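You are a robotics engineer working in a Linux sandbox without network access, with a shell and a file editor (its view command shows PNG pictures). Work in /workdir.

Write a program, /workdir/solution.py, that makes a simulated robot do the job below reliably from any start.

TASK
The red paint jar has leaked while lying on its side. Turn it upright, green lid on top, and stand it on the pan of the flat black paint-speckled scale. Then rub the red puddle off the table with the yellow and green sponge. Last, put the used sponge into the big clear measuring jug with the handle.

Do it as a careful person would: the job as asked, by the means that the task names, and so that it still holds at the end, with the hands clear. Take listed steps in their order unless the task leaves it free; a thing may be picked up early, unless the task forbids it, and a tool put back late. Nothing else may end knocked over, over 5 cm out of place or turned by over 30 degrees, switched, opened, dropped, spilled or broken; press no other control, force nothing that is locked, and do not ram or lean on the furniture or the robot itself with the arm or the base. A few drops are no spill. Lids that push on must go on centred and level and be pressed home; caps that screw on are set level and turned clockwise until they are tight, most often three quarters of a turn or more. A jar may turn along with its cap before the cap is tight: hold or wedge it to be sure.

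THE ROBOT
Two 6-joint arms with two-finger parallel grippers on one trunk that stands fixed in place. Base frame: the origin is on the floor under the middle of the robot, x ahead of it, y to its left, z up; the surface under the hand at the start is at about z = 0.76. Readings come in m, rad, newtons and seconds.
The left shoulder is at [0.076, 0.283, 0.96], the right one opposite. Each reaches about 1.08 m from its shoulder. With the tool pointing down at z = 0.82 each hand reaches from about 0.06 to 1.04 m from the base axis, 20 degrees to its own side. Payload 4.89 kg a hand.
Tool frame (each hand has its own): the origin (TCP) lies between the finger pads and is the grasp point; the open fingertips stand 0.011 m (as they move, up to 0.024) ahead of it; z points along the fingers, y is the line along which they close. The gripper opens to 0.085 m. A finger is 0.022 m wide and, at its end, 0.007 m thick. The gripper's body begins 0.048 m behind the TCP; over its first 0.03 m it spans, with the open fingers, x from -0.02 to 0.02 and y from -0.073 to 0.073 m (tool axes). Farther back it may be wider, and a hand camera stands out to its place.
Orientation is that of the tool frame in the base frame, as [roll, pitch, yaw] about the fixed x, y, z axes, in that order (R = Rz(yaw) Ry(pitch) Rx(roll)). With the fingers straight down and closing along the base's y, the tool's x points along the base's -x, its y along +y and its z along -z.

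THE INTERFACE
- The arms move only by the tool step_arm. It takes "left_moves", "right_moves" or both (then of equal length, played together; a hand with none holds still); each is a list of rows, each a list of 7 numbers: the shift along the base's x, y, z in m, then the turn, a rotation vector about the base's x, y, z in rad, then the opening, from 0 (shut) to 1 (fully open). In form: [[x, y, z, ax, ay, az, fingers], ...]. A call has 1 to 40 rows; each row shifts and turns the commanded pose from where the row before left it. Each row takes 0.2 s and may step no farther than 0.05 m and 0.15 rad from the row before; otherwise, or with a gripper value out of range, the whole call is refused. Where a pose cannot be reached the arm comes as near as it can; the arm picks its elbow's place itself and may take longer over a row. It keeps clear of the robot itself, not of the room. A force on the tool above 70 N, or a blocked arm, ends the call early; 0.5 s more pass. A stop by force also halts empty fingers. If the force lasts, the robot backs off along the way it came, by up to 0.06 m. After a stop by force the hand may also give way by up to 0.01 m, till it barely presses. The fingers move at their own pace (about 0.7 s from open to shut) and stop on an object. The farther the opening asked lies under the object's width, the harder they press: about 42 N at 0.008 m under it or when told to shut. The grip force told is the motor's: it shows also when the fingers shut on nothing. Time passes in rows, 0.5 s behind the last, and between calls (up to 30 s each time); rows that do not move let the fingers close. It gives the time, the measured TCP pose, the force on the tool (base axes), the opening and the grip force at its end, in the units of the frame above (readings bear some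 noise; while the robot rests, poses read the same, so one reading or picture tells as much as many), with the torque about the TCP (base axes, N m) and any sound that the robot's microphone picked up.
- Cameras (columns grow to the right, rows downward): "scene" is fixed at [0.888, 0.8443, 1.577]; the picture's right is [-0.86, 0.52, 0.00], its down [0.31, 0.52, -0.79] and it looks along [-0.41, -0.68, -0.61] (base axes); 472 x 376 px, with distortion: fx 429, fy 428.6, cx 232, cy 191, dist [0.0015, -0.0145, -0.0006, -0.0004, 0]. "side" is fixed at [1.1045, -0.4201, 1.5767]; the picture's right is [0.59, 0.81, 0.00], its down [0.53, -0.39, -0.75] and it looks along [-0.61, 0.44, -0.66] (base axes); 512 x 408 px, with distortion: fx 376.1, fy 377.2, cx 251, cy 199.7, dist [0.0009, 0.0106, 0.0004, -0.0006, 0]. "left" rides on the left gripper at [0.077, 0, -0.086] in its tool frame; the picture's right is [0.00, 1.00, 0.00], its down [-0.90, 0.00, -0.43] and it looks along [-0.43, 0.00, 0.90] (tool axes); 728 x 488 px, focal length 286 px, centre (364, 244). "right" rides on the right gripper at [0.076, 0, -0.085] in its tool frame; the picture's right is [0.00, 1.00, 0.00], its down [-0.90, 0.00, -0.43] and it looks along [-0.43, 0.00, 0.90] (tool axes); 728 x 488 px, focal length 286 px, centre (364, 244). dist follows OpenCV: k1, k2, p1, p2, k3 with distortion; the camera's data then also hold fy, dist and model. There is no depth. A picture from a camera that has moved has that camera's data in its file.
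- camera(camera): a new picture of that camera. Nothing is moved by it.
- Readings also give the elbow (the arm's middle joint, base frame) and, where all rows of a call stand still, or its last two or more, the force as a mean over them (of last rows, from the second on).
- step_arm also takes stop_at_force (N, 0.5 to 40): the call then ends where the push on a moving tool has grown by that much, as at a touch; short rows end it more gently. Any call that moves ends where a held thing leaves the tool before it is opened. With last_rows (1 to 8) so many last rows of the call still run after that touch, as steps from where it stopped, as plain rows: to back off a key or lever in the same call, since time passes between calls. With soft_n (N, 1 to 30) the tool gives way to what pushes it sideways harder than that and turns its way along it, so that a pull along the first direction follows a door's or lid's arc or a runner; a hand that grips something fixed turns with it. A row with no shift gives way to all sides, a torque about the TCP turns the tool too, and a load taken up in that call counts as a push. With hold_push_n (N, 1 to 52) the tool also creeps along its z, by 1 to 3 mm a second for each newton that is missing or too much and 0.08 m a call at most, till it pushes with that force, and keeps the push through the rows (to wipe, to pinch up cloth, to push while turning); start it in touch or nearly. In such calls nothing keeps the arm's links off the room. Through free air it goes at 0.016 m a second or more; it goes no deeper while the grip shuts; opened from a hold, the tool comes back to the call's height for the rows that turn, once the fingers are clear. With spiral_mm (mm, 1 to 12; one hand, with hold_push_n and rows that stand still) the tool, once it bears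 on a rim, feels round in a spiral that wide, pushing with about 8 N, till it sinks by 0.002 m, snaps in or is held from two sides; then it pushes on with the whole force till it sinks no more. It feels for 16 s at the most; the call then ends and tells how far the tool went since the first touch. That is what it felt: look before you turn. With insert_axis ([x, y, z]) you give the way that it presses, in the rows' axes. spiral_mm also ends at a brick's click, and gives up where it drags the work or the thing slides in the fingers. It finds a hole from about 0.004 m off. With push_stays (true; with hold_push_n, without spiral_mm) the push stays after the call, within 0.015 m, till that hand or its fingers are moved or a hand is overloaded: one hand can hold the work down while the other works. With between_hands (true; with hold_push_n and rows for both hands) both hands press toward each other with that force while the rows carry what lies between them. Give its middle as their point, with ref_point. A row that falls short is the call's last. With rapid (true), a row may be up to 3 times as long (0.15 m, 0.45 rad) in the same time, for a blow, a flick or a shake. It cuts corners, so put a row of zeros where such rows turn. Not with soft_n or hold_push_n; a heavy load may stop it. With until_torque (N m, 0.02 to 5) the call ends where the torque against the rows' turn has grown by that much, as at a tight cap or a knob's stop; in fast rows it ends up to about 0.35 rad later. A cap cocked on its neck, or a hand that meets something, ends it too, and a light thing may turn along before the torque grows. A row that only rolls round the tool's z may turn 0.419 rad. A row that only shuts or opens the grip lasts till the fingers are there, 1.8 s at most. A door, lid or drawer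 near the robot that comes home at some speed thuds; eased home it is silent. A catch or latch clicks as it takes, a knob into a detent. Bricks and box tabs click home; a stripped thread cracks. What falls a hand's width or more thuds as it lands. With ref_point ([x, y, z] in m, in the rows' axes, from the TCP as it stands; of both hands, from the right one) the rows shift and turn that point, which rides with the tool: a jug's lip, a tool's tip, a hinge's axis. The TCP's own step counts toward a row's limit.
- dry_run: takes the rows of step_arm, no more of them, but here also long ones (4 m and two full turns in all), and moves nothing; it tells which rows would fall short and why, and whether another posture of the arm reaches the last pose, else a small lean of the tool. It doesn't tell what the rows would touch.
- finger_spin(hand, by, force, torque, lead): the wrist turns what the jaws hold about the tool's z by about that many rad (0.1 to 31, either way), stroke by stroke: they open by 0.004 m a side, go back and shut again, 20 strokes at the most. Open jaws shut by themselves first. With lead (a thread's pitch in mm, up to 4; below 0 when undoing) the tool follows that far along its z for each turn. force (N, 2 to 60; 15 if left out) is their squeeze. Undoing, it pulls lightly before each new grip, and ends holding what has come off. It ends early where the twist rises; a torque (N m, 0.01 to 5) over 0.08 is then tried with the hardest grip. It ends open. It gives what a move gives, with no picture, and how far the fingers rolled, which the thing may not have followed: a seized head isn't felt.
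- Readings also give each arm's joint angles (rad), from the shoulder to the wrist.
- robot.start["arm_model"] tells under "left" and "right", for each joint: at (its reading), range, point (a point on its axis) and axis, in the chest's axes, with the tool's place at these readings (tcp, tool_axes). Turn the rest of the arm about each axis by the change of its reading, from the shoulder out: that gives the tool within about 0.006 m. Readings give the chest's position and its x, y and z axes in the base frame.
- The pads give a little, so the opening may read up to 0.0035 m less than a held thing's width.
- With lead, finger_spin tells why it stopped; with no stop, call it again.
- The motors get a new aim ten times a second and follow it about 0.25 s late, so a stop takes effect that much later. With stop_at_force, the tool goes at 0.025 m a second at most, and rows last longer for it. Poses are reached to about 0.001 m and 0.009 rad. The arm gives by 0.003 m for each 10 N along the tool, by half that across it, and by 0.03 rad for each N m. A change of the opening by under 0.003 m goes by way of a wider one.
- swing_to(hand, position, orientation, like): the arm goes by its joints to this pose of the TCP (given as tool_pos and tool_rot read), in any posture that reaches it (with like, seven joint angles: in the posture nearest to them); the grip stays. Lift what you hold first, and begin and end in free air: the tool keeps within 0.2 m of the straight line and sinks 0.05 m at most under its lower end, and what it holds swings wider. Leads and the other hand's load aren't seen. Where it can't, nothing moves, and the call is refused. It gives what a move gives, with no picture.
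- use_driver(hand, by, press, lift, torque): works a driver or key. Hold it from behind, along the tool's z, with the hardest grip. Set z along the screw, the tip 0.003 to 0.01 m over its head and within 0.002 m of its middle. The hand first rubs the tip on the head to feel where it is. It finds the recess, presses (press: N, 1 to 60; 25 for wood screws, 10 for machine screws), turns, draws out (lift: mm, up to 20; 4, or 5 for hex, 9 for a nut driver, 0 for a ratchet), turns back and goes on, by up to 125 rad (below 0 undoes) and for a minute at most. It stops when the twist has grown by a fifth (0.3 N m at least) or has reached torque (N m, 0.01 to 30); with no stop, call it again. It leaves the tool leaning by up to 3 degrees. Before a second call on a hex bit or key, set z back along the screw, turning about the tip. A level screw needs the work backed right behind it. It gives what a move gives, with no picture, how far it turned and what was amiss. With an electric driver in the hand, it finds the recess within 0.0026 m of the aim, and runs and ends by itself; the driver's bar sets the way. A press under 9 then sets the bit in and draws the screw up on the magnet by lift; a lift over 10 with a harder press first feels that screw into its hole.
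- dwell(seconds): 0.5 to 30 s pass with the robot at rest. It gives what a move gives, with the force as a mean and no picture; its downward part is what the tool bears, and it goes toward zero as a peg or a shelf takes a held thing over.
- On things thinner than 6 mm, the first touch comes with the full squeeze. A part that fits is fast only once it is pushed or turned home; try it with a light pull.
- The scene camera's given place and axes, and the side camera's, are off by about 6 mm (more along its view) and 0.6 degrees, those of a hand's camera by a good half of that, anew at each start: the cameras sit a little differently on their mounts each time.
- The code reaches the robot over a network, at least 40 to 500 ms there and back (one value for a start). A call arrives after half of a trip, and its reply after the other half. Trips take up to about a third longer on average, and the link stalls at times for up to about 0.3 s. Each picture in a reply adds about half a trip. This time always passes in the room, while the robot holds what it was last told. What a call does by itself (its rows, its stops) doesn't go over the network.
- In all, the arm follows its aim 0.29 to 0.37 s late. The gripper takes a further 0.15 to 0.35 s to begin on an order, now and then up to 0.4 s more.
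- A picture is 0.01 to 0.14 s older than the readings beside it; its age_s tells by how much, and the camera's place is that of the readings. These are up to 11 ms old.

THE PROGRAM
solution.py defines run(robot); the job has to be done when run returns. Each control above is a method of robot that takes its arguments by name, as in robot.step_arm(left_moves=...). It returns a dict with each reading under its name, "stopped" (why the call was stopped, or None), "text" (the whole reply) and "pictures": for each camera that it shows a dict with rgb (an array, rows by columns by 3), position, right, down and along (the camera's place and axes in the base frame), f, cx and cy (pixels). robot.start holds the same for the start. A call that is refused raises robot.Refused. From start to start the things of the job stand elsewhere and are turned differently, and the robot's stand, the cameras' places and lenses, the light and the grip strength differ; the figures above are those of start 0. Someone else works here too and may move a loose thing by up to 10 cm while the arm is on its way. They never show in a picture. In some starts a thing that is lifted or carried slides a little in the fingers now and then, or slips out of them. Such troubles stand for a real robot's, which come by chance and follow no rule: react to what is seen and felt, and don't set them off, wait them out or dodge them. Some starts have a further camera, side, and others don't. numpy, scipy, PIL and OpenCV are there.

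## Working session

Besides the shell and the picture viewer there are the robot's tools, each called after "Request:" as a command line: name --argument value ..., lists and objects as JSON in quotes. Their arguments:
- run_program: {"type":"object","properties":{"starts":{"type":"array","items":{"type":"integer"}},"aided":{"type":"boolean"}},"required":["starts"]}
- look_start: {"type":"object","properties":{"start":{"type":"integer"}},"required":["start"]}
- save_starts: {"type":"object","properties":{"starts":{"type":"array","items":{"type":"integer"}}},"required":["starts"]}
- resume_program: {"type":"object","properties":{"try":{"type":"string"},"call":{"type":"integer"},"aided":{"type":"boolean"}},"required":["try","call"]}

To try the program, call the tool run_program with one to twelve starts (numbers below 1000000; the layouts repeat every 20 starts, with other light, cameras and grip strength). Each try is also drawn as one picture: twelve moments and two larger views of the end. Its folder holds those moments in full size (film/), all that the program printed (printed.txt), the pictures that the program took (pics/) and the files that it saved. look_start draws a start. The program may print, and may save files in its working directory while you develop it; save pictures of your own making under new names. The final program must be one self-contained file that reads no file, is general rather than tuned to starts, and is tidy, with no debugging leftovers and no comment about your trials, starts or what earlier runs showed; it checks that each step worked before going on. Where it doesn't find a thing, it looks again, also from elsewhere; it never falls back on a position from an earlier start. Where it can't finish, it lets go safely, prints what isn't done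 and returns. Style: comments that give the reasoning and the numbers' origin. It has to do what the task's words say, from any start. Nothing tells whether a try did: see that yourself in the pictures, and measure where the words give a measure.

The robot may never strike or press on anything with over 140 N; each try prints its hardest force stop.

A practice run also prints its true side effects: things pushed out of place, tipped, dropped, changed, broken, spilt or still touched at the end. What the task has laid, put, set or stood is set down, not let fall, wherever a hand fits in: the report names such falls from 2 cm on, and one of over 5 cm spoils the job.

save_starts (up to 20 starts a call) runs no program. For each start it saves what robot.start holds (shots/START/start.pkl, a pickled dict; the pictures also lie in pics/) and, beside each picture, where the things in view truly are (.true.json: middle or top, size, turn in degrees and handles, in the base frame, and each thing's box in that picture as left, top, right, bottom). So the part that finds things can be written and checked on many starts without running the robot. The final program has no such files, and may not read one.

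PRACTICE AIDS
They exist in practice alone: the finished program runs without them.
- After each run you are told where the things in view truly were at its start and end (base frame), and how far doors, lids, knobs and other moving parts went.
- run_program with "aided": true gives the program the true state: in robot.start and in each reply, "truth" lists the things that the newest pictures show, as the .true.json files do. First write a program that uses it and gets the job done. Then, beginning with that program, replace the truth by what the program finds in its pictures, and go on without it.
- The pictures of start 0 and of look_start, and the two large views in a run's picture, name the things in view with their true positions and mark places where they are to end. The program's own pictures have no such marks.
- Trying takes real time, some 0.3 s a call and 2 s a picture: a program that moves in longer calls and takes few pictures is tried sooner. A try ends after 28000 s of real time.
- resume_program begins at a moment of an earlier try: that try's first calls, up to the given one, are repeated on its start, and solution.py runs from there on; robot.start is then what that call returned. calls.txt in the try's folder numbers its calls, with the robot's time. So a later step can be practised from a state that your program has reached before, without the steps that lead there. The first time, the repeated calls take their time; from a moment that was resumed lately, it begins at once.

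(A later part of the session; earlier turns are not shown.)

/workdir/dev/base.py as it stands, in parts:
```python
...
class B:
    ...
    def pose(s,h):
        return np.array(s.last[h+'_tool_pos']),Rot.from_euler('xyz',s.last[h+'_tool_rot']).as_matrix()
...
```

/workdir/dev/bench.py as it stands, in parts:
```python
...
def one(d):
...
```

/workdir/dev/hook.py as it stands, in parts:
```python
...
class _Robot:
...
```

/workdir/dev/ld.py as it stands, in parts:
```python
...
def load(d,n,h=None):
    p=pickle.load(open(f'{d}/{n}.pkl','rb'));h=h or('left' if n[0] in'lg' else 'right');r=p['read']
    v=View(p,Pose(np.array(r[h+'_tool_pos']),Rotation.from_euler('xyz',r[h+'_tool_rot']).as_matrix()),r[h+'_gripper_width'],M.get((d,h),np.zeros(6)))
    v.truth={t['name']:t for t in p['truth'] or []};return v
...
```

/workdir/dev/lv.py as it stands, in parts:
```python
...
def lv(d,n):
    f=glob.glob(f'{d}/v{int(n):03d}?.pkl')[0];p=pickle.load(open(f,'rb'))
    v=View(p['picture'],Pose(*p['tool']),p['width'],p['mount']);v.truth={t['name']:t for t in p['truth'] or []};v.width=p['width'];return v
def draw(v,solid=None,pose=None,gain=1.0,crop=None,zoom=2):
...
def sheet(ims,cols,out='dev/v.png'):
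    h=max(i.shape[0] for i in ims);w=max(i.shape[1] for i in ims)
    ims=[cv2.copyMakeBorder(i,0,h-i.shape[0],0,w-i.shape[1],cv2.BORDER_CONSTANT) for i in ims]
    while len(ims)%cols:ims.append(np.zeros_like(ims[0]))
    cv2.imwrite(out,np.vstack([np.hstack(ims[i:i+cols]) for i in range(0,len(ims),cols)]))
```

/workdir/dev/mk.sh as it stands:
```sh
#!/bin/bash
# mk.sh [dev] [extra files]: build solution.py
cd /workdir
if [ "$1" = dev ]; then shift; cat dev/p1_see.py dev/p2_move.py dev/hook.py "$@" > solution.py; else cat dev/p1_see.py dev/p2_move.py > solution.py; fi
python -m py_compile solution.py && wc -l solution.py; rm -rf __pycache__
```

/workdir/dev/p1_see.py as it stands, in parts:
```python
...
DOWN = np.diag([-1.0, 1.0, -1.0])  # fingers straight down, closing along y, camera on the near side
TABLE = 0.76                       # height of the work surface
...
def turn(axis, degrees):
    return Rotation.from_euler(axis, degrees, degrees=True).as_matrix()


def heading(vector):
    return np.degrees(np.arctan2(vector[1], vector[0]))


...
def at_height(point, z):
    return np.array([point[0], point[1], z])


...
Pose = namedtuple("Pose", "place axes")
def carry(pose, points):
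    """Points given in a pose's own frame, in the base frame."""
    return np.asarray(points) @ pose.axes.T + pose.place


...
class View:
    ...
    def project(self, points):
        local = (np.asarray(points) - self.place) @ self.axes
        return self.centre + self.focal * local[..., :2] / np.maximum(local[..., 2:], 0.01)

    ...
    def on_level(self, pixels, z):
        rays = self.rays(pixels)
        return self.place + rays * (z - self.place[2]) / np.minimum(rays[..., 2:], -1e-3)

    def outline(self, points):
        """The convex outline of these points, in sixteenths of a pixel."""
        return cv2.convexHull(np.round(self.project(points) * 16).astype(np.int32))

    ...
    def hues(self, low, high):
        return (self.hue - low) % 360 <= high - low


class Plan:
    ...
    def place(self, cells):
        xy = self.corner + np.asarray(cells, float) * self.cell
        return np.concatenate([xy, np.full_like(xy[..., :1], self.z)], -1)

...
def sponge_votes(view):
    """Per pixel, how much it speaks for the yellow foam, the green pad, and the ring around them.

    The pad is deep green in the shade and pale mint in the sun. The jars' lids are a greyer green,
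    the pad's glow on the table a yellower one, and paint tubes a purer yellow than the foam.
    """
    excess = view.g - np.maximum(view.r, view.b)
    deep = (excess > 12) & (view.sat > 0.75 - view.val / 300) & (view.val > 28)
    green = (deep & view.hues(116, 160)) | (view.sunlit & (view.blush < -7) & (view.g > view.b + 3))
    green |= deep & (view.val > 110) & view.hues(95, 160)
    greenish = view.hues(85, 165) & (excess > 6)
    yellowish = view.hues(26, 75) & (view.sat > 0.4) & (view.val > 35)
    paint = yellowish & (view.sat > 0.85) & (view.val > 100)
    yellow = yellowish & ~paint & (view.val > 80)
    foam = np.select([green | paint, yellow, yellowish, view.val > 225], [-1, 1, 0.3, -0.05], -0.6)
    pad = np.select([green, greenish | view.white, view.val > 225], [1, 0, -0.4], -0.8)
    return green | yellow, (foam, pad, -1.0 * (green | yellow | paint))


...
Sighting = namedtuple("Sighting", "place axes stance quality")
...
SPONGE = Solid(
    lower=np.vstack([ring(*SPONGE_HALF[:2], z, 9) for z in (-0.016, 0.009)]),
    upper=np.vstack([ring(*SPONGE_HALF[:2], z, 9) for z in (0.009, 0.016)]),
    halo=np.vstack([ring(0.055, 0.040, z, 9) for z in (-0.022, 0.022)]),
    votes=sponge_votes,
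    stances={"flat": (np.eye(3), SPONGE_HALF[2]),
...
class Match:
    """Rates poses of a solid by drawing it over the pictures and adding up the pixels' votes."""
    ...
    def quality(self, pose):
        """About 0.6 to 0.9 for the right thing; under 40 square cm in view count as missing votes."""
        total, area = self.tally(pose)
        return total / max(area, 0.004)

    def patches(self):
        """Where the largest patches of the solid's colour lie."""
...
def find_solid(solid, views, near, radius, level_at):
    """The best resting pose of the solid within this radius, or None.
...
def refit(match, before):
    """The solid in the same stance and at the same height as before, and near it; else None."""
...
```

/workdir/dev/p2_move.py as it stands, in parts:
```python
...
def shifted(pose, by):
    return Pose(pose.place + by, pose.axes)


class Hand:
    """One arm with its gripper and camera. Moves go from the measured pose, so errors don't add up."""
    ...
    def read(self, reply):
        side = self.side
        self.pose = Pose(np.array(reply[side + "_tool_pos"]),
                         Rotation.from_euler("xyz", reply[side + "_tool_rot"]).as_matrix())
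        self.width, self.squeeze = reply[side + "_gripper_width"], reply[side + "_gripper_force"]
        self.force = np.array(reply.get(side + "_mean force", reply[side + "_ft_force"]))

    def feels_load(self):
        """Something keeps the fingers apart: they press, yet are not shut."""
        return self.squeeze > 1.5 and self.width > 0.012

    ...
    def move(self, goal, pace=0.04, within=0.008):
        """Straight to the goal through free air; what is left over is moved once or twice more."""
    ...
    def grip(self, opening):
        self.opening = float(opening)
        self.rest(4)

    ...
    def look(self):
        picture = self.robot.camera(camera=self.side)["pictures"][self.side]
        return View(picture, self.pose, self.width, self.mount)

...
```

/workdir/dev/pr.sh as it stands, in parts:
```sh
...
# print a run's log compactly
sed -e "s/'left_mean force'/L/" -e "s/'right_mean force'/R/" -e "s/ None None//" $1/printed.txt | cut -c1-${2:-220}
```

View /workdir/runs/015_start49/film.png

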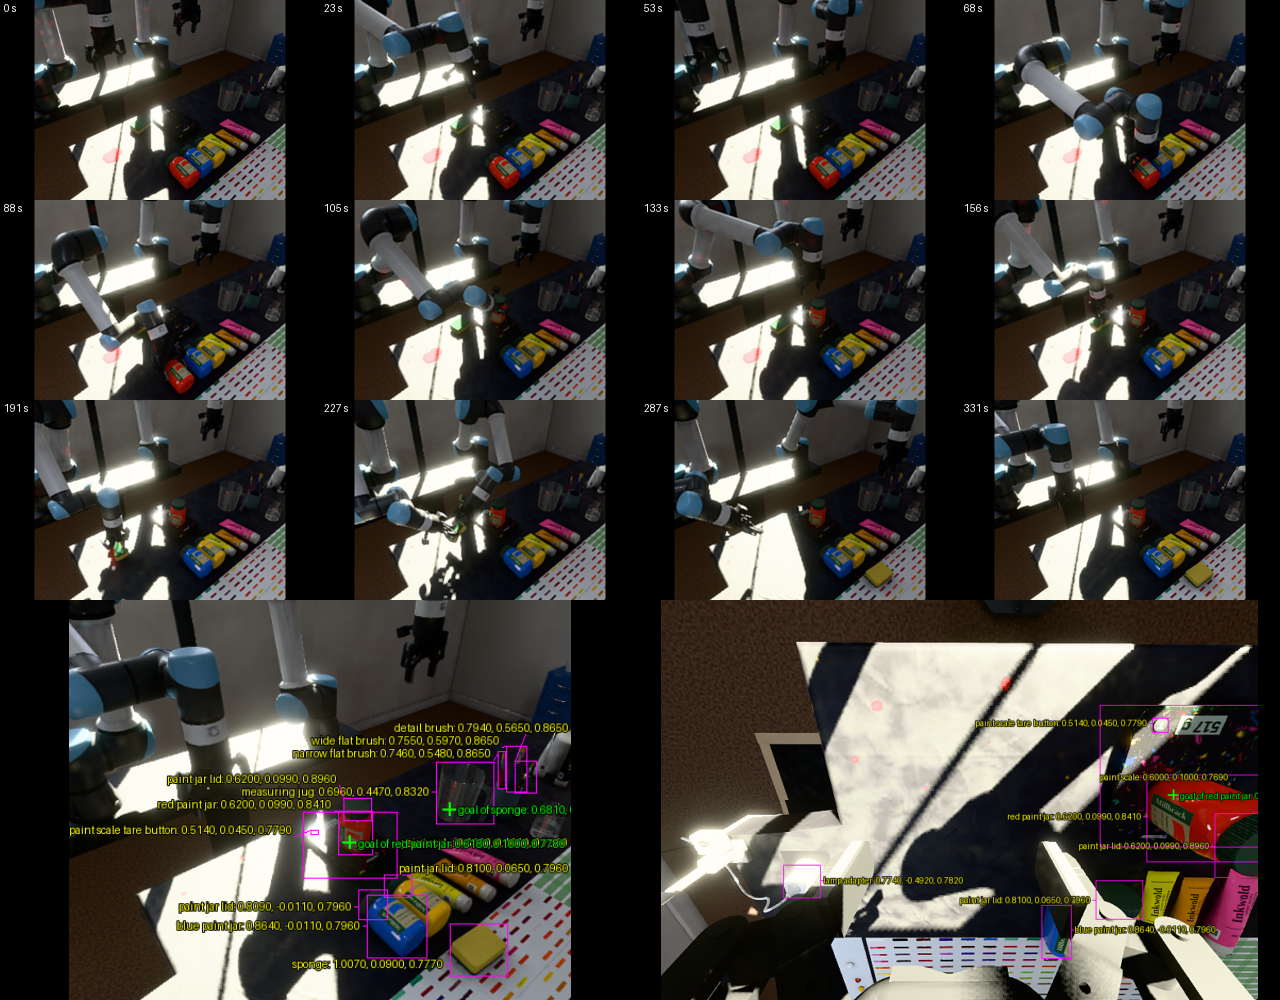

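```bash
cd /workdir; cat dev/lv.py; python - <<'E'
import sys; sys.path.insert(0,'dev')
import pickle, cv2, numpy as np
ims=[pickle.load(open(f'runs/015_start49/v0{n}l.pkl','rb'))['picture']['rgb'] for n in (30,31,32,33)]
im=np.vstack([np.hstack(ims[:2]),np.hstack(ims[2:])])
cv2.imwrite('dev/v.png',im[...,::-1])
E
for d in runs/015_start*; do echo $d $(grep -A12 "leave_in_jug" $d/trace.txt | grep "sunk_by\|TRUTH sponge" | sed 's/.*TRUTH sponge//; s/None None//; s/.*sunk_by//' | cut -c1-28 | tr '\n' ' '); done
```

```text
import pickle,glob,time,sys,os
exec(open('/workdir/dev/p1_see.py').read())
np.set_printoptions(precision=3,suppress=True,linewidth=200)
def lv(d,n):
    f=glob.glob(f'{d}/v{int(n):03d}?.pkl')[0];p=pickle.load(open(f,'rb'))
    v=View(p['picture'],Pose(*p['tool']),p['width'],p['mount']);v.truth={t['name']:t for t in p['truth'] or []};v.width=p['width'];return v
def draw(v,solid=None,pose=None,gain=1.0,crop=None,zoom=2):
    im=np.uint8(np.clip(255*(v.rgb/255.)**(1/gain),0,255))[...,::-1].copy()
    im=cv2.resize(im,None,fx=zoom,fy=zoom,interpolation=cv2.INTER_CUBIC)
    if solid:
        for part,c in((solid.lower,(255,0,255)),(solid.upper,(255,255,0))):
            cv2.polylines(im,[np.int32(v.outline(carry(pose,part))*zoom)],True,c,1,cv2.LINE_AA,4)
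    if crop is not None:
        c=np.int32(v.project(crop[0])*zoom);r=crop[1]*zoom
        im=cv2.copyMakeBorder(im,r,r,r,r,cv2.BORDER_CONSTANT);c=np.clip(c,0,np.array(im.shape[1::-1])-2*r);im=im[c[1]:c[1]+2*r,c[0]:c[0]+2*r]
    return im
def sheet(ims,cols,out='dev/v.png'):
    h=max(i.shape[0] for i in ims);w=max(i.shape[1] for i in ims)
    ims=[cv2.copyMakeBorder(i,0,h-i.shape[0],0,w-i.shape[1],cv2.BORDER_CONSTANT) for i in ims]
    while len(ims)%cols:ims.append(np.zeros_like(ims[0]))
    cv2.imwrite(out,np.vstack([np.hstack(ims[i:i+cols]) for i in range(0,len(ims),cols)]))
runs/015_start14 [0.524, 0.324, 0.832] -0.013278018632223467 [0.525, 0.323, 0.811] 0.03141791882524109
runs/015_start16 [0.429, 0.394, 0.831] -0.00885934294282181 [0.431, 0.394, 0.811] 0.02765045330112032
runs/015_start18 [0.524, 0.475, 0.832] -0.009843485574037865 [0.528, 0.475, 0.811] 0.028908573161558232
runs/015_start19 [0.56, 0.332, 0.831] -0.008846806386912123 [0.556, 0.324, 0.811] 0.032305602022373335
runs/015_start23 [0.566, 0.405, 0.828] -0.002901345929057872 [0.568, 0.405, 0.811] 0.035896392717469236
runs/015_start25 [0.658, 0.376, 0.829] -0.008808503304006808 [0.657, 0.376, 0.811] 0.03088877231133557
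runs/015_start30 [0.607, 0.366, 0.833] -0.007529794978087312 [0.608, 0.365, 0.811] 0.03313006278950431
runs/015_start31 [0.484, 0.447, 0.826] -0.002955423503991958 [0.483, 0.446, 0.811] 0.030657631487187614
runs/015_start33 [0.582, 0.409, 0.83] -0.010321650719329205 [0.584, 0.408, 0.811] 0.032443765566669905
runs/015_start48 [0.603, 0.336, 0.827] -0.006163709247984303 [0.603, 0.335, 0.811] 0.03404901266321134
runs/015_start49 [0.683, 0.448, 0.829] -0.013103902739923633 [0.663, 0.444, 0.831] 0.0809352601952477
runs/015_start62 [0.524, 0.234, 0.828] -0.004038229293748287 [0.523, 0.234, 0.811] 0.03979126761471444
```

View /workdir/dev/v.png

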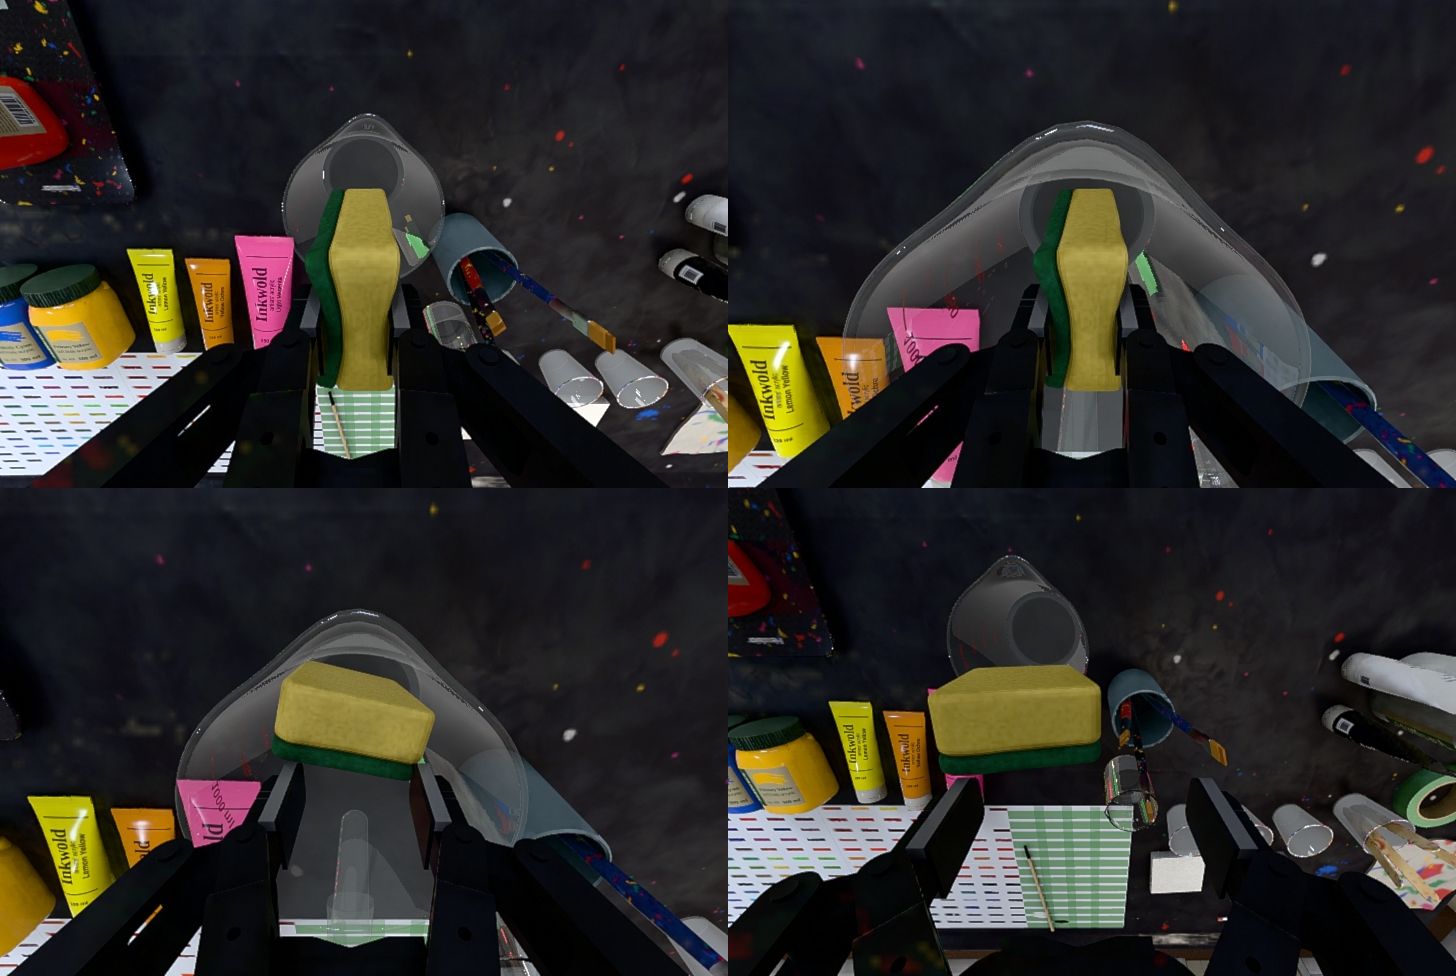

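```bash
cd /workdir; for s in 25 48; do echo == $s; grep -n "sponge" runs/015_start$s/trace.txt | head -14 | cut -c1-150; done; sed -n 136,148p runs/015_start49/calls.txt | cut -c1-150; ls runs/015_start49; for d in runs/015_start*; do echo $d $(grep "find_held" $d/trace.txt | sed 's/.*find_held//' | tr '\n' ' '); done
```

```text
== 25
6:  4   5.5 TRUTH sponge [0.48, -0.235, 0.776] None None
31: 20  40.2 = find sponge flat [ 0.48  -0.235  0.776] x155 z-180 q0.73
126: 99 175.3 = find sponge None
131:105 181.6 = find sponge flat [ 0.478 -0.235  0.776] x156 z-180 q0.82
136:111 187.7 = find sponge flat [ 0.478 -0.235  0.776] x156 z-180 q0.79
137:111 187.7 > fetch_sponge
138:112 187.7 > take_sponge
142:116 193.9 = confirm sponge flat [ 0.48  -0.231  0.776] x154 z-180 q0.76
148:120 204.1 > carry_sponge
159:131 259.1 TRUTH sponge [0.632, -0.127, 0.863] None None
162:131 259.1 > stow_sponge
164:131 259.1 > carry_sponge
166:133 261.9 TRUTH sponge [0.6, -0.161, 0.81] None None
179:145 291.3 TRUTH sponge [0.602, -0.154, 0.843] None None
== 48
6:  4   5.0 TRUTH sponge [0.501, -0.231, 0.776] None None
31: 20  36.4 = find sponge flipped [ 0.442 -0.36   0.776] x89 z179 q0.40
128:101 161.8 = find sponge flipped [ 0.343 -0.577  0.776] x93 z-177 q0.44
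133:107 168.9 = find sponge None
138:113 176.5 = find sponge flat [ 0.502 -0.233  0.776] x77 z-180 q0.68
139:113 176.5 > fetch_sponge
140:114 176.5 > take_sponge
144:118 183.9 = confirm sponge flat [ 0.501 -0.234  0.776] x77 z-180 q0.89
150:122 193.2 > carry_sponge
161:133 244.8 TRUTH sponge [0.688, -0.178, 0.863] None None
164:133 244.8 > stow_sponge
166:133 244.8 > carry_sponge
168:135 247.2 TRUTH sponge [0.659, -0.212, 0.809] None None
180:146 272.9 TRUTH sponge [0.657, -0.201, 0.843] None None
136 243.0 s step_arm
137 244.3 s step_arm
138 244.4 s camera
139 245.7 s step_arm
140 252.8 s step_arm
141 252.9 s camera
142 254.8 s step_arm
143 257.1 s step_arm
144 258.8 s step_arm
145 258.9 s camera
146 261.8 s step_arm
147 264.1 s step_arm
148 264.2 s dry_run
calls.txt
film
film.png
pics
printed.txt
solution.py
trace.txt
v001l.pkl
v002l.pkl
v003l.pkl
v004l.pkl
v005r.pkl
v006r.pkl
v007r.pkl
v008r.pkl
v009r.pkl
v010r.pkl
v011l.pkl
v012l.pkl
v013r.pkl
v014r.pkl
v015r.pkl
v016l.pkl
v017r.pkl
v018r.pkl
v019r.pkl
v020r.pkl
v021r.pkl
v022r.pkl
v023r.pkl
v024r.pkl
v025r.pkl
v026r.pkl
v027r.pkl
v028r.pkl
v029r.pkl
v030l.pkl
v031l.pkl
v032l.pkl
v033l.pkl
v034l.pkl
v035l.pkl
v036l.pkl
v037l.pkl
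v038l.pkl
v039l.pkl
v040l.pkl
v041l.pkl
v042l.pkl
v043l.pkl
v044l.pkl
v045l.pkl
v046r.pkl
v047r.pkl
v048r.pkl
v049r.pkl
v050r.pkl
v051r.pkl
v052r.pkl
v053r.pkl
v054r.pkl
v055r.pkl
v056r.pkl
v057r.pkl
v058r.pkl
runs/015_start14 [0.008 0. 0.011] [0.005 0. 0.019] [ 0. -0. 0.046]
runs/015_start16 [0.007 0. 0.012] [0.004 0. 0.016] [ 0.001 -0. 0.048]
runs/015_start18 [0.007 0. 0.012] [0.004 0. 0.017] [-0. -0. 0.046]
runs/015_start19 [0.006 0. 0.012] [0.003 0. 0.019] [ 0.001 -0. 0.047]
runs/015_start23 [0.006 0. 0.013] [0.004 0. 0.019] [-0.001 0. 0.048]
runs/015_start25 [0.008 0. 0.011] [-0. -0. 0.015] [-0.002 0. 0.05 ]
runs/015_start30 [0.007 0. 0.014] [0.005 0. 0.017] [-0.001 -0. 0.046]
runs/015_start31 [0.01 0. 0.01] [0.002 0. 0.017] [-0.001 -0. 0.048]
runs/015_start33 [0.007 0. 0.012] [0.002 0. 0.02 ] [-0.001 -0. 0.046]
runs/015_start48 [0.009 0. 0.01 ] [0. 0. 0.016] [0. 0. 0.047]
runs/015_start49 [0.006 0. 0.014] [0.004 0. 0.02 ] [-0.001 -0. 0.046]
runs/015_start62 [0.008 0. 0.01 ] [0.001 0. 0.017] [ 0.001 -0. 0.045]
```

```bash
cd /workdir; sed -n 118,132p runs/015_start25/trace.txt | cut -c1-150; sed -n 120,138p runs/015_start48/trace.txt | cut -c1-150; python - <<'E'
import sys; sys.path.insert(0,'dev')
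from lv import *
ims=[]
for d,ns in (('runs/015_start25',(23,24)),('runs/015_start48',(5,7,23,24))):
    for n in ns:
        v=lv(d,n); ims.append(draw(v,zoom=0.8))
sheet(ims,3)
E
```

```text
 92 169.0     r 6 [ 0.629 -0.327  1.009] F [-0.3 -0.4 -0.1] w 0.0852 0.1   
 93 169.0   look v023r
 93 169.0 = find puddle [ 0.599 -0.268] [0.045 0.049] 65.8
 93 169.0 > locate
 95 172.2     r 6 [ 0.51  -0.299  1.012] F [-0.6  0.  -0.3] w 0.0852 0.1   
 96 172.2   look v024r
 98 175.3     r 6 [ 0.51  -0.174  1.007] F [ 0.2  0.8 -0.1] w 0.0852 0.1   
 99 175.3   look v025r
 99 175.3 = find sponge None
101 178.6     r 4 [ 0.547 -0.221  1.012] F [ 0.2 -0.4  0.2] w 0.0852 0.1   
102 178.6   look v026r
104 181.6     r 5 [ 0.547 -0.34   1.01 ] F [ 0.  -1.1 -0.2] w 0.0852 0.1   
105 181.6   look v027r
105 181.6 = find sponge flat [ 0.478 -0.235  0.776] x156 z-180 q0.82
107 184.8     r 4 [ 0.511 -0.294  1.01 ] F [-0.2  0.1 -0.1] w 0.0852 0.1   
 94 156.0     r 6 [ 0.683 -0.378  1.01 ] F [-0.  -0.5 -0.4] w 0.0853 0.1   
 95 156.0   look v023r
 95 156.0 = find puddle [ 0.656 -0.318] [0.041 0.045] 56.6
 95 156.0 > locate
 97 159.2     r 8 [ 0.473 -0.42   1.008] F [-0.8 -0.4 -0.3] w 0.0853 0.0   
 98 159.2   look v024r
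100 161.8     r 5 [ 0.472 -0.3    1.011] F [-0.2  1.   0.4] w 0.0853 0.0   
101 161.8   look v025r
101 161.8 = find sponge flipped [ 0.343 -0.577  0.776] x93 z-177 q0.44
103 166.2     r 8 [ 0.373 -0.515  1.009] F [-0.5 -0.7  0.2] w 0.0853 0.1   
104 166.2   look v026r
106 168.9     r 6 [ 0.372 -0.638  1.011] F [ 0.  -0.7 -0.2] w 0.0853 0.1   
107 168.9   look v027r
107 168.9 = find sponge None
109 173.8     r 11 [ 0.551 -0.34   1.01 ] F [ 0.8  0.6 -0.1] w 0.0853 0.0   
110 173.8   look v028r
112 176.5     r 6 [ 0.55  -0.221  1.011] F [-0.2  0.7 -0.3] w 0.0853 0.1   
113 176.5   look v029r
113 176.5 = find sponge flat [ 0.502 -0.233  0.776] x77 z-180 q0.68
```

View /workdir/dev/v.png

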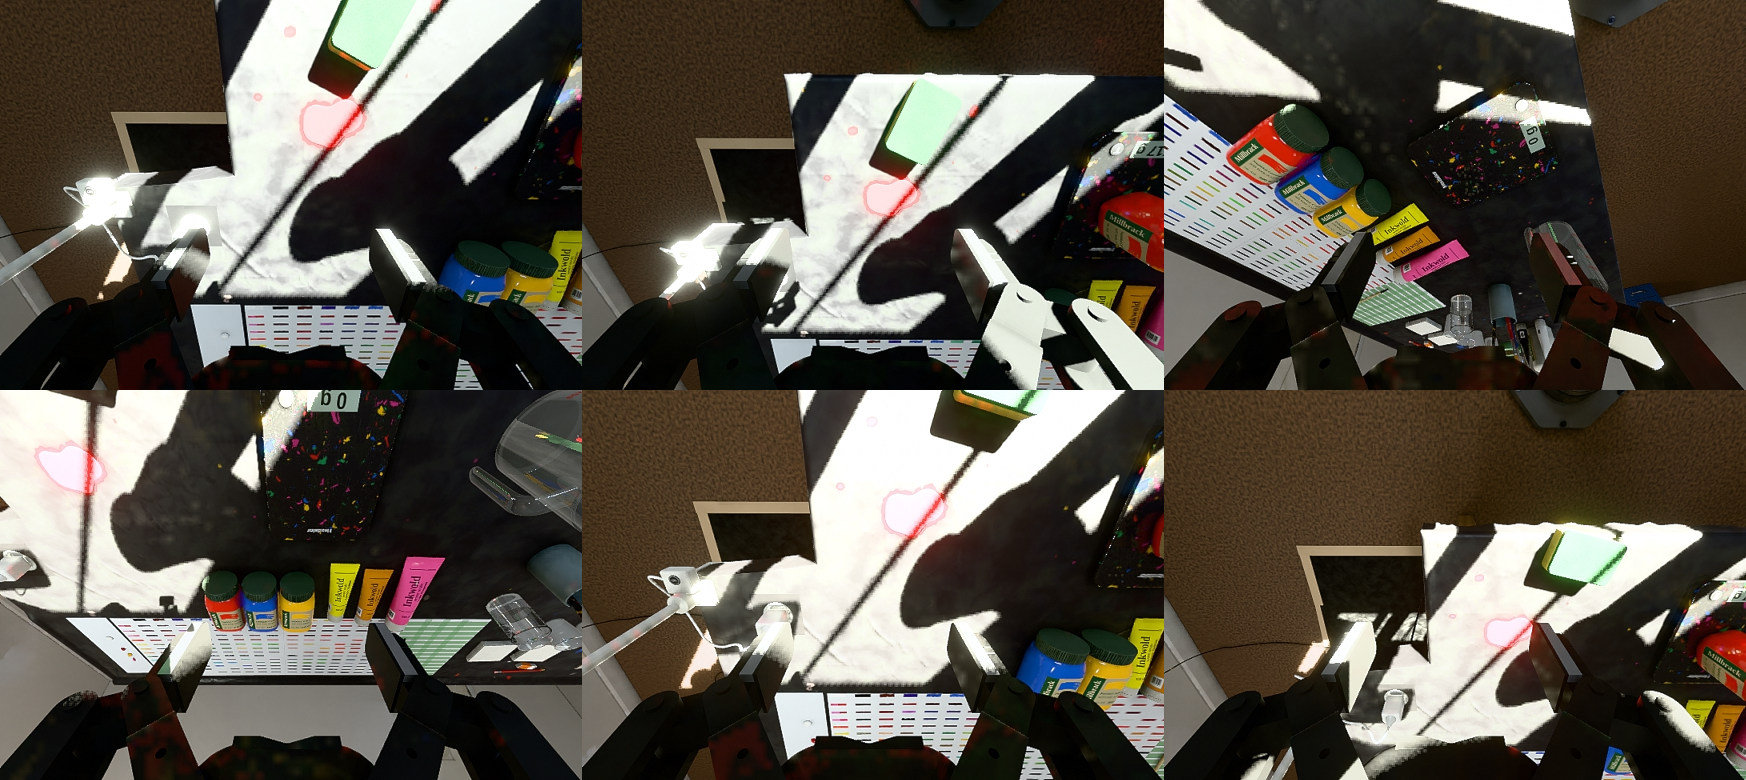

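```bash
cd /workdir; cat dev/bench.py; python - <<'E'
import sys; sys.path.insert(0,'dev')
from lv import *
vs=[lv('runs/015_start25',n) for n in (24,25)]
m=Match(SPONGE,vs); print([p[:2] for p in m.patches()][:10])
t=Sighting(np.array([0.48,-0.235,0.776]),turn('z',155),'flat',0)
print(m.quality(t), refit(m,t), [Match(SPONGE,[v]).quality(t) for v in vs])
print(find_solid(SPONGE,vs,t.place,0.2,lambda p:TABLE))
ims=[]
for v in vs+[lv('runs/015_start48',24)]:
    s,(a,b,c)=sponge_votes(v)
    ims+= [draw(v,zoom=.6), cv2.resize(np.uint8(np.dstack([a*0,np.clip(b,0,1)*255,np.clip(a,0,1)*255])),None,fx=.6,fy=.6)]
sheet(ims,2)
E
```

```text
# bench.py sponge|jar [runs glob] : every pair of overhead views, and every close view, against the truth
exec(open('/workdir/dev/lv.py').read())
from multiprocessing import Pool
import re
what=sys.argv[1];G=sys.argv[2] if len(sys.argv)>2 else 'runs/01[34]_start*'
solid={'sponge':SPONGE,'jar':JAR}[what];key={'sponge':'sponge','jar':'red paint jar'}[what]
def syaw(S):
    k=np.array(S['corners'])[:,:2];e=[k[1]-k[0],k[2]-k[1]];e.sort(key=np.linalg.norm);return heading(e[1])
def one(d):
    out=[];fs=sorted(glob.glob(d+'/v*.pkl'));vs=[lv(d,f[-8:-5]) for f in fs];done=set();T={}
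    for i,(f,a) in enumerate(zip(fs,vs)):
        T.update(a.truth);b=vs[i+1] if i+1<len(vs) else None
        if key not in T or 'paint scale' not in T:continue
        sc=np.array(T['paint scale']['centre'])
        lev=lambda p:PAN_TOP if (abs(p-sc[:2])<SCALE_HALF).all() else TABLE
        t=(b.truth.get(key) if b and key not in a.truth else None) or T[key];c=np.array(t['centre']);tag=d[5:].replace('_start','/')+'/'+f[-8:-4]
        if a.width<.08:continue
        if b and fs[i+1][-5]==f[-5] and a.tool.place[2]>.98 and abs(np.linalg.norm(a.tool.place-b.tool.place)-.12)<.03 and abs(a.tool.place[0]-b.tool.place[0])<.075 and i>7:
            near=np.mean([v.tool.place+v.tool.axes[:,2]*(v.tool.place[2]-TABLE)/-v.tool.axes[2,2] for v in (a,b)],0)-.03*X
            k=tuple(np.round(np.r_[near[:2],c[:2]]/.02))
            if k in done:continue
            done.add(k)
            if what=='jar':
                for v in (a,b):
                    v.hide(sc*[1,1,0]+[0,-.369,.76]+box((-.045,.045),(-.055,.055),(0,)))
                    if 'sponge' in T and T['sponge']['centre'][2]<.79:v.hide(carry(Pose(np.array(T['sponge']['centre']),turn('z',syaw(T['sponge']))),SPONGE.halo))
            s=find_solid(solid,[a,b],near,.2,lev);dist=level_distance(c,near)
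            if s and level_distance(s.place,c)<.04:
                ye=wrap(heading(s.axes[:,0])-syaw(t),180) if what=='sponge' and s.stance=='flat' else 0
                out.append(('hit',tag,s.stance,level_distance(s.place,c)*1e3,abs(ye),s.quality,dist))
            elif s:out.append(('false',tag,s.stance,0,0,s.quality,s.place[:2]))
            if dist<.15 and c[1]<.2 and not(s and level_distance(s.place,c)<.04):out.append(('miss',tag,'',0,0,0,dist))
        elif a.tool.place[2]<.96 and level_distance(a.tool.place,c)<.05 and key in a.truth:
            if what=='sponge':
                if abs(c[2]-.776)>.002:continue
                ax=turn('z',syaw(t)+4);st='flat'
            else:
                st='upright' if t['tilt']<20 else 'lying';ax=turn('z',t['yaw']-90)@JAR.stances[st][0]
            s=refit(Match(solid,[a]),Sighting(c+[.003,.003,0],ax,st,0))
            out.append(('close',tag,st,level_distance(s.place,c)*1e3,abs(wrap(heading(s.axes[:,0])-syaw(t),180)) if what=='sponge' else 0,s.quality,0) if s else ('closemiss',tag,st,0,0,0,0))
    return out
cv2.setNumThreads(1)
R=sum(Pool(2).map(one,sorted(glob.glob(G))),[])
for kind in('hit','close'):
    r=[x for x in R if x[0]==kind];A=np.array([x[3:6] for x in r])
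    print(kind,len(r),'err mm',np.percentile(A[:,0],[50,90,100]),'yaw',np.percentile(A[:,1],[50,90,100]),'q',np.percentile(A[:,2],[0,10,50,100]))
    print('  low q',[(x[1],x[2],round(x[5],2)) for x in sorted(r,key=lambda x:x[5])[:5]]);print('  far',[(x[1],x[2],round(x[3],1),round(x[4])) for x in sorted(r,key=lambda x:-x[3]-x[4]/2)[:5]])
r=sorted([x for x in R if x[0]=='false'],key=lambda x:-x[5]);print('false',len(r),[(x[1],x[2],round(x[5],2),x[6]) for x in r[:8]])
print('miss',[(x[0],x[1],round(x[6],2)) for x in R if 'miss' in x[0]][:30])
[array([ 0.475, -0.235]), array([0.654, 0.102]), array([0.679, 0.144])]
0.43826010545991595 Sighting(place=array([ 0.479, -0.23 ,  0.776]), axes=array([[-0.915, -0.404,  0.   ],
       [ 0.404, -0.915,  0.   ],
       [ 0.   ,  0.   ,  1.   ]]), stance='flat', quality=np.float64(0.4574645084676755)) [np.float64(0.7638982575749155), np.float64(0.10188947871407085)]
None
```

View /workdir/dev/v.png

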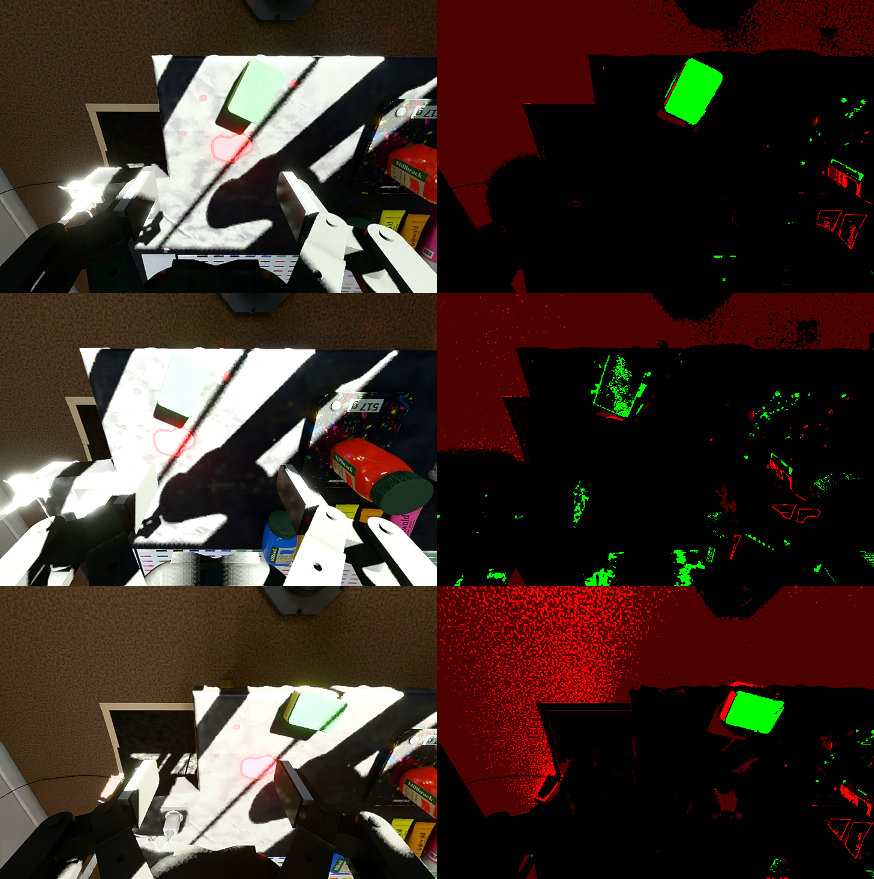

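```bash
cd /workdir; python - <<'E'
import sys; sys.path.insert(0,'dev')
from lv import *
def syaw(S):
    k=np.array(S['corners'])[:,:2];e=[k[1]-k[0],k[2]-k[1]];e.sort(key=np.linalg.norm);return heading(e[1])
v=lv('runs/015_start25',25); c=np.int32(v.project([0.48,-0.235,0.792])); print('pad',v.rgb[c[1]-8:c[1]+8,c[0]-8:c[0]+8].reshape(-1,3).mean(0), v.blush[c[1],c[0]]); c=np.int32(v.project([0.55,-0.33,0.76]));print('table',v.rgb[c[1]-8:c[1]+8,c[0]-8:c[0]+8].reshape(-1,3).mean(0))
for d in sorted(glob.glob('runs/01[45]_start*')):
    car=[];fo=[];cv=[]
    for f in sorted(glob.glob(d+'/v*r.pkl'))[:24]:
        v=lv(d,f[-8:-5])
        if v.width<.08: continue
        yy,xx=np.mgrid[0:488:4,0:728:4]; P=v.on_level(np.dstack([xx,yy]),TABLE)
        m=(P[...,0]<0.3)&(v.sat[yy,xx]>0.4)&(v.val[yy,xx]>35)&(v.hue[yy,xx]<90)
        car.append(v.hue[yy,xx][m]);cv.append(v.val[yy,xx][m])
        t=v.truth.get('sponge')
        if t and abs(t['centre'][2]-.776)<.002:
            p=Pose(np.array(t['centre']),turn('z',syaw(t)));im=np.zeros((488,728),np.uint8)
            cv2.fillConvexPoly(im,v.outline(carry(p,SPONGE.lower)),1,shift=4);cv2.fillConvexPoly(im,v.outline(carry(p,SPONGE.upper)),0,shift=4)
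            im=cv2.erode(im,np.ones((3,3)))*v.clear>0; im&=(v.sat>.4)&(v.val>35)&(v.hue<90)
            fo.append(v.hue[im])
    car=np.concatenate(car);fo=np.concatenate(fo);cv=np.concatenate(cv)
    print(d[5:],'carpet',np.percentile(car,[5,50,95]).round(),np.percentile(cv,[50,99]).round(),'foam',np.percentile(fo,[5,25,50,95]).round() if len(fo) else '',len(fo))
E
```

```text
pad [241.531 254.449 251.5  ] -12.555555
table [254.672 254.711 254.555]
014_start14 carpet [ 2. 31. 34.] [43. 62.] foam [21. 26. 33. 76.] 4396
014_start15 carpet [24. 28. 31.] [45. 58.] foam [33. 52. 56. 81.] 3414
014_start16 carpet [26. 28. 31.] [55. 73.] foam [43. 47. 48. 73.] 3066
014_start17 carpet [24. 27. 30.] [39. 48.] foam [31. 37. 43. 75.] 1942
014_start18 carpet [28. 31. 34.] [60. 75.] foam [37. 46. 51. 79.] 2063
014_start19 carpet [26. 29. 31.] [49. 61.] foam [43. 46. 47. 79.] 4722
014_start21 carpet [16. 23. 27.] [44. 59.] foam [52. 53. 55. 81.] 3182
014_start23 carpet [ 4. 28. 31.] [56. 77.] foam [46. 47. 48. 75.] 5644
014_start24 carpet [26. 29. 32.] [42. 55.] foam [37. 49. 51. 82.] 1307
014_start25 carpet [28. 32. 35.] [43. 56.] foam [52. 54. 55. 84.] 77
014_start26 carpet [24. 27. 29.] [48. 59.] foam [36. 47. 48. 58.] 3549
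014_start27 carpet [24. 29. 31.] [40. 59.] foam [40. 51. 59. 86.] 1863
015_start14 carpet [ 2. 30. 34.] [43. 61.] foam [45. 52. 55. 72.] 2895
015_start16 carpet [26. 28. 31.] [54. 73.] foam [44. 47. 48. 70.] 2904
015_start18 carpet [28. 31. 34.] [60. 75.] foam [41. 48. 54. 80.] 2042
015_start19 carpet [25. 28. 31.] [45. 58.] foam [37. 47. 50. 80.] 3188
015_start23 carpet [ 4. 28. 31.] [56. 76.] foam [46. 47. 48. 75.] 4877
015_start25 carpet [29. 32. 36.] [43. 56.] foam [30. 48. 69. 88.] 377
015_start30 carpet [26. 30. 33.] [39. 51.] foam [38. 52. 54. 73.] 3848
015_start31 carpet [ 8. 30. 33.] [48. 63.] foam [48. 52. 58. 81.] 2216
015_start33 carpet [19. 25. 28.] [39. 48.] foam [47. 49. 50. 75.] 4521
015_start48 carpet [29. 32. 35.] [68. 95.] foam [36. 50. 53. 80.] 3310
015_start49 carpet [25. 27. 32.] [52. 65.] foam [38. 48. 49. 73.] 5037
015_start62 carpet [ 8. 26. 29.] [58. 78.] foam [41. 50. 52. 82.] 4381
```

```bash
cd /workdir; python - <<'E'
import re
p='dev/p1_see.py'; s=open(p).read()
s=s.replace('''    the pad's glow on the table a yellower one, and paint tubes a purer yellow than the foam.
    """
    excess = view.g - np.maximum(view.r, view.b)
    deep = (excess > 12) & (view.sat > 0.75 - view.val / 300) & (view.val > 28)
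    green = (deep & view.hues(116, 160)) | (view.sunlit & (view.blush < -7) & (view.g > view.b + 3))
    green |= deep & (view.val > 110) & view.hues(95, 160)
''','''    the pad's glow on the table a yellower one. Paint tubes are a purer yellow than the foam, and
    the carpet a browner one.
    """
    excess = view.g - np.maximum(view.r, view.b)
    deep = (excess > 12) & (view.sat > 0.75 - view.val / 300) & (view.val > 28)
    mint = view.sunlit & (view.blush < -7) & ((view.g > view.b + 3) | (view.g > 245))
    green = mint | (deep & (view.hues(116, 160) | (view.hues(95, 160) & (view.val > 110))))
''')
s=s.replace("yellow = yellowish & ~paint & (view.val > 80)","yellow = yellowish & ~paint & (view.hue > 39) & (view.val > 80)")
open(p,'w').write(s)
E
cat > dev/x_cling.py <<'E'

def _T(h, tag):
    v = h.look(); t = [t for t in _S["reply"]["truth"] if t["name"] == "sponge"]
    print(tag, h.pose.place, round(h.width, 4), t[0]["centre"] if t else None, int((sponge_votes(v)[0] * v.clear).sum()))
def run(robot):
    r = _Robot(robot); h = Hand(r, "left"); h.opening = 0.55; p = h.pose
    _T(h, "start")
    h.move(shifted(p, 0.02 * Z), 0.005); _T(h, "up")
    h.move(p, 0.005); _T(h, "back")
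    h.grip(0); _T(h, "shut")
    h.grip(0.55); _T(h, "open")
    h.move(shifted(p, 0.02 * Z), 0.005); _T(h, "up")
E
bash dev/mk.sh dev dev/x_cling.py; (time python dev/bench.py sponge 'runs/01[45]_start*') 2>&1 | tail -12
```

```text
1326 solution.py
hit 109 err mm [ 1.898  3.815 20.569] yaw [ 0.598  2.266 88.727] q [0.51  0.659 0.787 0.891]
  low q [('015/48/022r', 'flat', np.float64(0.51)), ('014/14/019r', 'flat', np.float64(0.54)), ('015/49/050r', 'on its side', np.float64(0.57)), ('014/23/028r', 'flat', np.float64(0.58)), ('014/16/026r', 'flat', np.float64(0.61))]
  far [('014/26/035r', 'flat', np.float64(20.6), 89), ('015/25/022r', 'flat', np.float64(15.2), 84), ('014/25/096r', 'flat', np.float64(14.9), 65), ('014/23/018r', 'flat', np.float64(12.8), 1), ('015/48/022r', 'flat', np.float64(10.0), 1)]
close 33 err mm [2.213 2.809 4.302] yaw [0.795 1.783 3.206] q [0.66  0.769 0.834 0.913]
  low q [('014/23/026r', 'flat', np.float64(0.66)), ('015/23/026r', 'flat', np.float64(0.68)), ('015/18/026r', 'flat', np.float64(0.76)), ('014/15/030r', 'flat', np.float64(0.77)), ('015/25/030r', 'flat', np.float64(0.77))]
  far [('015/25/030r', 'flat', np.float64(4.3), 1), ('014/23/052r', 'flat', np.float64(3.0), 2), ('014/23/042r', 'flat', np.float64(2.6), 2), ('014/23/048r', 'flat', np.float64(2.5), 2), ('015/48/030r', 'flat', np.float64(2.6), 2)]
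false 3 [('015/49/036l', 'flipped', np.float64(0.58), array([0.803, 0.345])), ('015/49/038l', 'flipped', np.float64(0.55), array([0.922, 0.242])), ('015/49/033l', 'flipped', np.float64(0.51), array([0.789, 0.323]))]
miss [('miss', '014/16/043r', np.float64(0.01)), ('miss', '014/16/045r', np.float64(0.06)), ('miss', '014/16/048r', np.float64(0.05)), ('miss', '014/16/050r', np.float64(0.06)), ('miss', '014/16/054r', np.float64(0.12)), ('miss', '014/16/056r', np.float64(0.06)), ('miss', '014/16/062r', np.float64(0.08)), ('miss', '014/16/063r', np.float64(0.1)), ('miss', '014/16/074r', np.float64(0.11)), ('miss', '014/16/076r', np.float64(0.11)), ('miss', '015/48/024r', np.float64(0.14))]

real	0m55.273s
user	1m34.811s
sys	0m4.848s
```

Request:
resume_program --try "015_start49" --call 144 --aided true

```text
start 49: the program ran to its end; ended at 274 s after 11 calls; force stops 0; side effects: none; picture: runs/016_start49/film.png
truly, at the start (base frame, m): red paint jar middle [0.863, -0.089, 0.796], turned 90.0 degrees; paint scale pan top [0.618, 0.1, 0.778], turned -90.0 degrees; sponge middle [0.52, -0.07, 0.776]; measuring jug middle [0.696, 0.447, 0.832], turned -3.0 degrees; paint scale tare button middle [0.514, 0.045, 0.779], slid to -0.0 (shut 0.0, open 0.002)
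truly, at the end (base frame, m): red paint jar middle [0.62, 0.099, 0.841], turned 20.0 degrees; paint scale pan top [0.618, 0.1, 0.778], turned -90.0 degrees; sponge middle [0.673, 0.438, 0.811]; measuring jug middle [0.695, 0.448, 0.832], turned -3.0 degrees; narrow flat brush middle [0.746, 0.548, 0.865], turned -40.0 degrees; detail brush middle [0.794, 0.565, 0.865], turned 80.0 degrees; wide flat brush middle [0.755, 0.597, 0.865], turned -160.0 degrees; brush pot middle [0.765, 0.57, 0.807], turned 90.0 degrees; magenta paint tube middle [0.852, 0.315, 0.777], turned -92.0 degrees; brush water pot middle [0.9, 0.565, 0.807], turned 90.0 degrees; ochre paint tube middle [0.866, 0.233, 0.773], turned -92.0 degrees; paint scale tare button middle [0.514, 0.045, 0.779], slid to -0.0 (shut 0.0, open 0.002); paint jar lid middle [0.809, -0.011, 0.796], turned 90.0 degrees; magenta tube lid middle [0.95, 0.311, 0.79], turned to 0.0 degrees (shut 0.0, open 150.0); paint jar lid middle [0.62, 0.099, 0.896], turned 20.0 degrees; masking tape strip middle [0.989, 0.474, 0.761], turned 90.0 degrees
truly, parts that move: paint scale tare button slides from 0 (shut) to 2 (open) mm: -0 at the start, -0 to -0 on the way, -0 at the end; lemon tube lid turns from 0 (shut) to 150 (open) degrees: -0 at the start, -0 to -0 on the way, -0 at the end; ochre tube lid turns from 0 (shut) to 150 (open) degrees: -0 at the start, -0 to -0 on the way, -0 at the end; magenta tube lid turns from 0 (shut) to 150 (open) degrees: 0 at the start, 0 to 0 on the way, 0 at the end; clamp lamp key slides from 0 (shut) to 2 (open) mm: -0 at the start, -0 to -0 on the way, -0 at the end
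start [0.681 0.449 0.896] 0.047 [0.663, 0.444, 0.831] 15095
up [0.681 0.448 0.917] 0.047 [0.663, 0.443, 0.851] 16133
back [0.681 0.45  0.896] 0.047 [0.663, 0.445, 0.831] 15662
shut [0.681 0.45  0.896] 0.0 [0.67, 0.451, 0.819] 12498
open [0.681 0.45  0.896] 0.0467 [0.673, 0.438, 0.811] 14103
up [0.68  0.449 0.916] 0.0475 [0.673, 0.438, 0.811] 11693
```

```bash
cd /workdir; cat > dev/x_cling.py <<'E'

def _T(h, tag):
    v = h.look(); t = [t for t in _S["reply"]["truth"] if t["name"] == "sponge"]
    c = np.array(t[0]["centre"]) if t else None
    print(tag, round(h.pose.place[2], 3), round(h.width, 4), h.squeeze, (c - at_height(h.pose.place, 0)) if t else None)
    return c
def run(robot):
    r = _Robot(robot); h = Hand(r, "left"); h.opening = 0.24; low = h.pose
    h.grip(0.05); _T(h, "hard")
    h.grip(0.43); _T(h, "open")
    h.move(shifted(low, 0.025 * Z), 0.005); h.grip(0.55); c = _T(h, "up")
    h.move(shifted(low, 0.05 * Z), 0.005); c = _T(h, "up2")
    if c[2] < 0.815: return
    h.move(shifted(low, 0.025 * Z), 0.005)
    h.grip(0.24); _T(h, "light")
    if not h.feels_load(): h.grip(0); _T(h, "shut")
    h.grip(0.55); c = _T(h, "open")
    if c[2] < 0.815: return
    for a in (25, -25, 0): h.move(Pose(h.pose.place, turn("z", a) @ DOWN))
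    c = _T(h, "twisted")
E
bash dev/mk.sh dev dev/x_cling.py
```

```text
1334 solution.py
```

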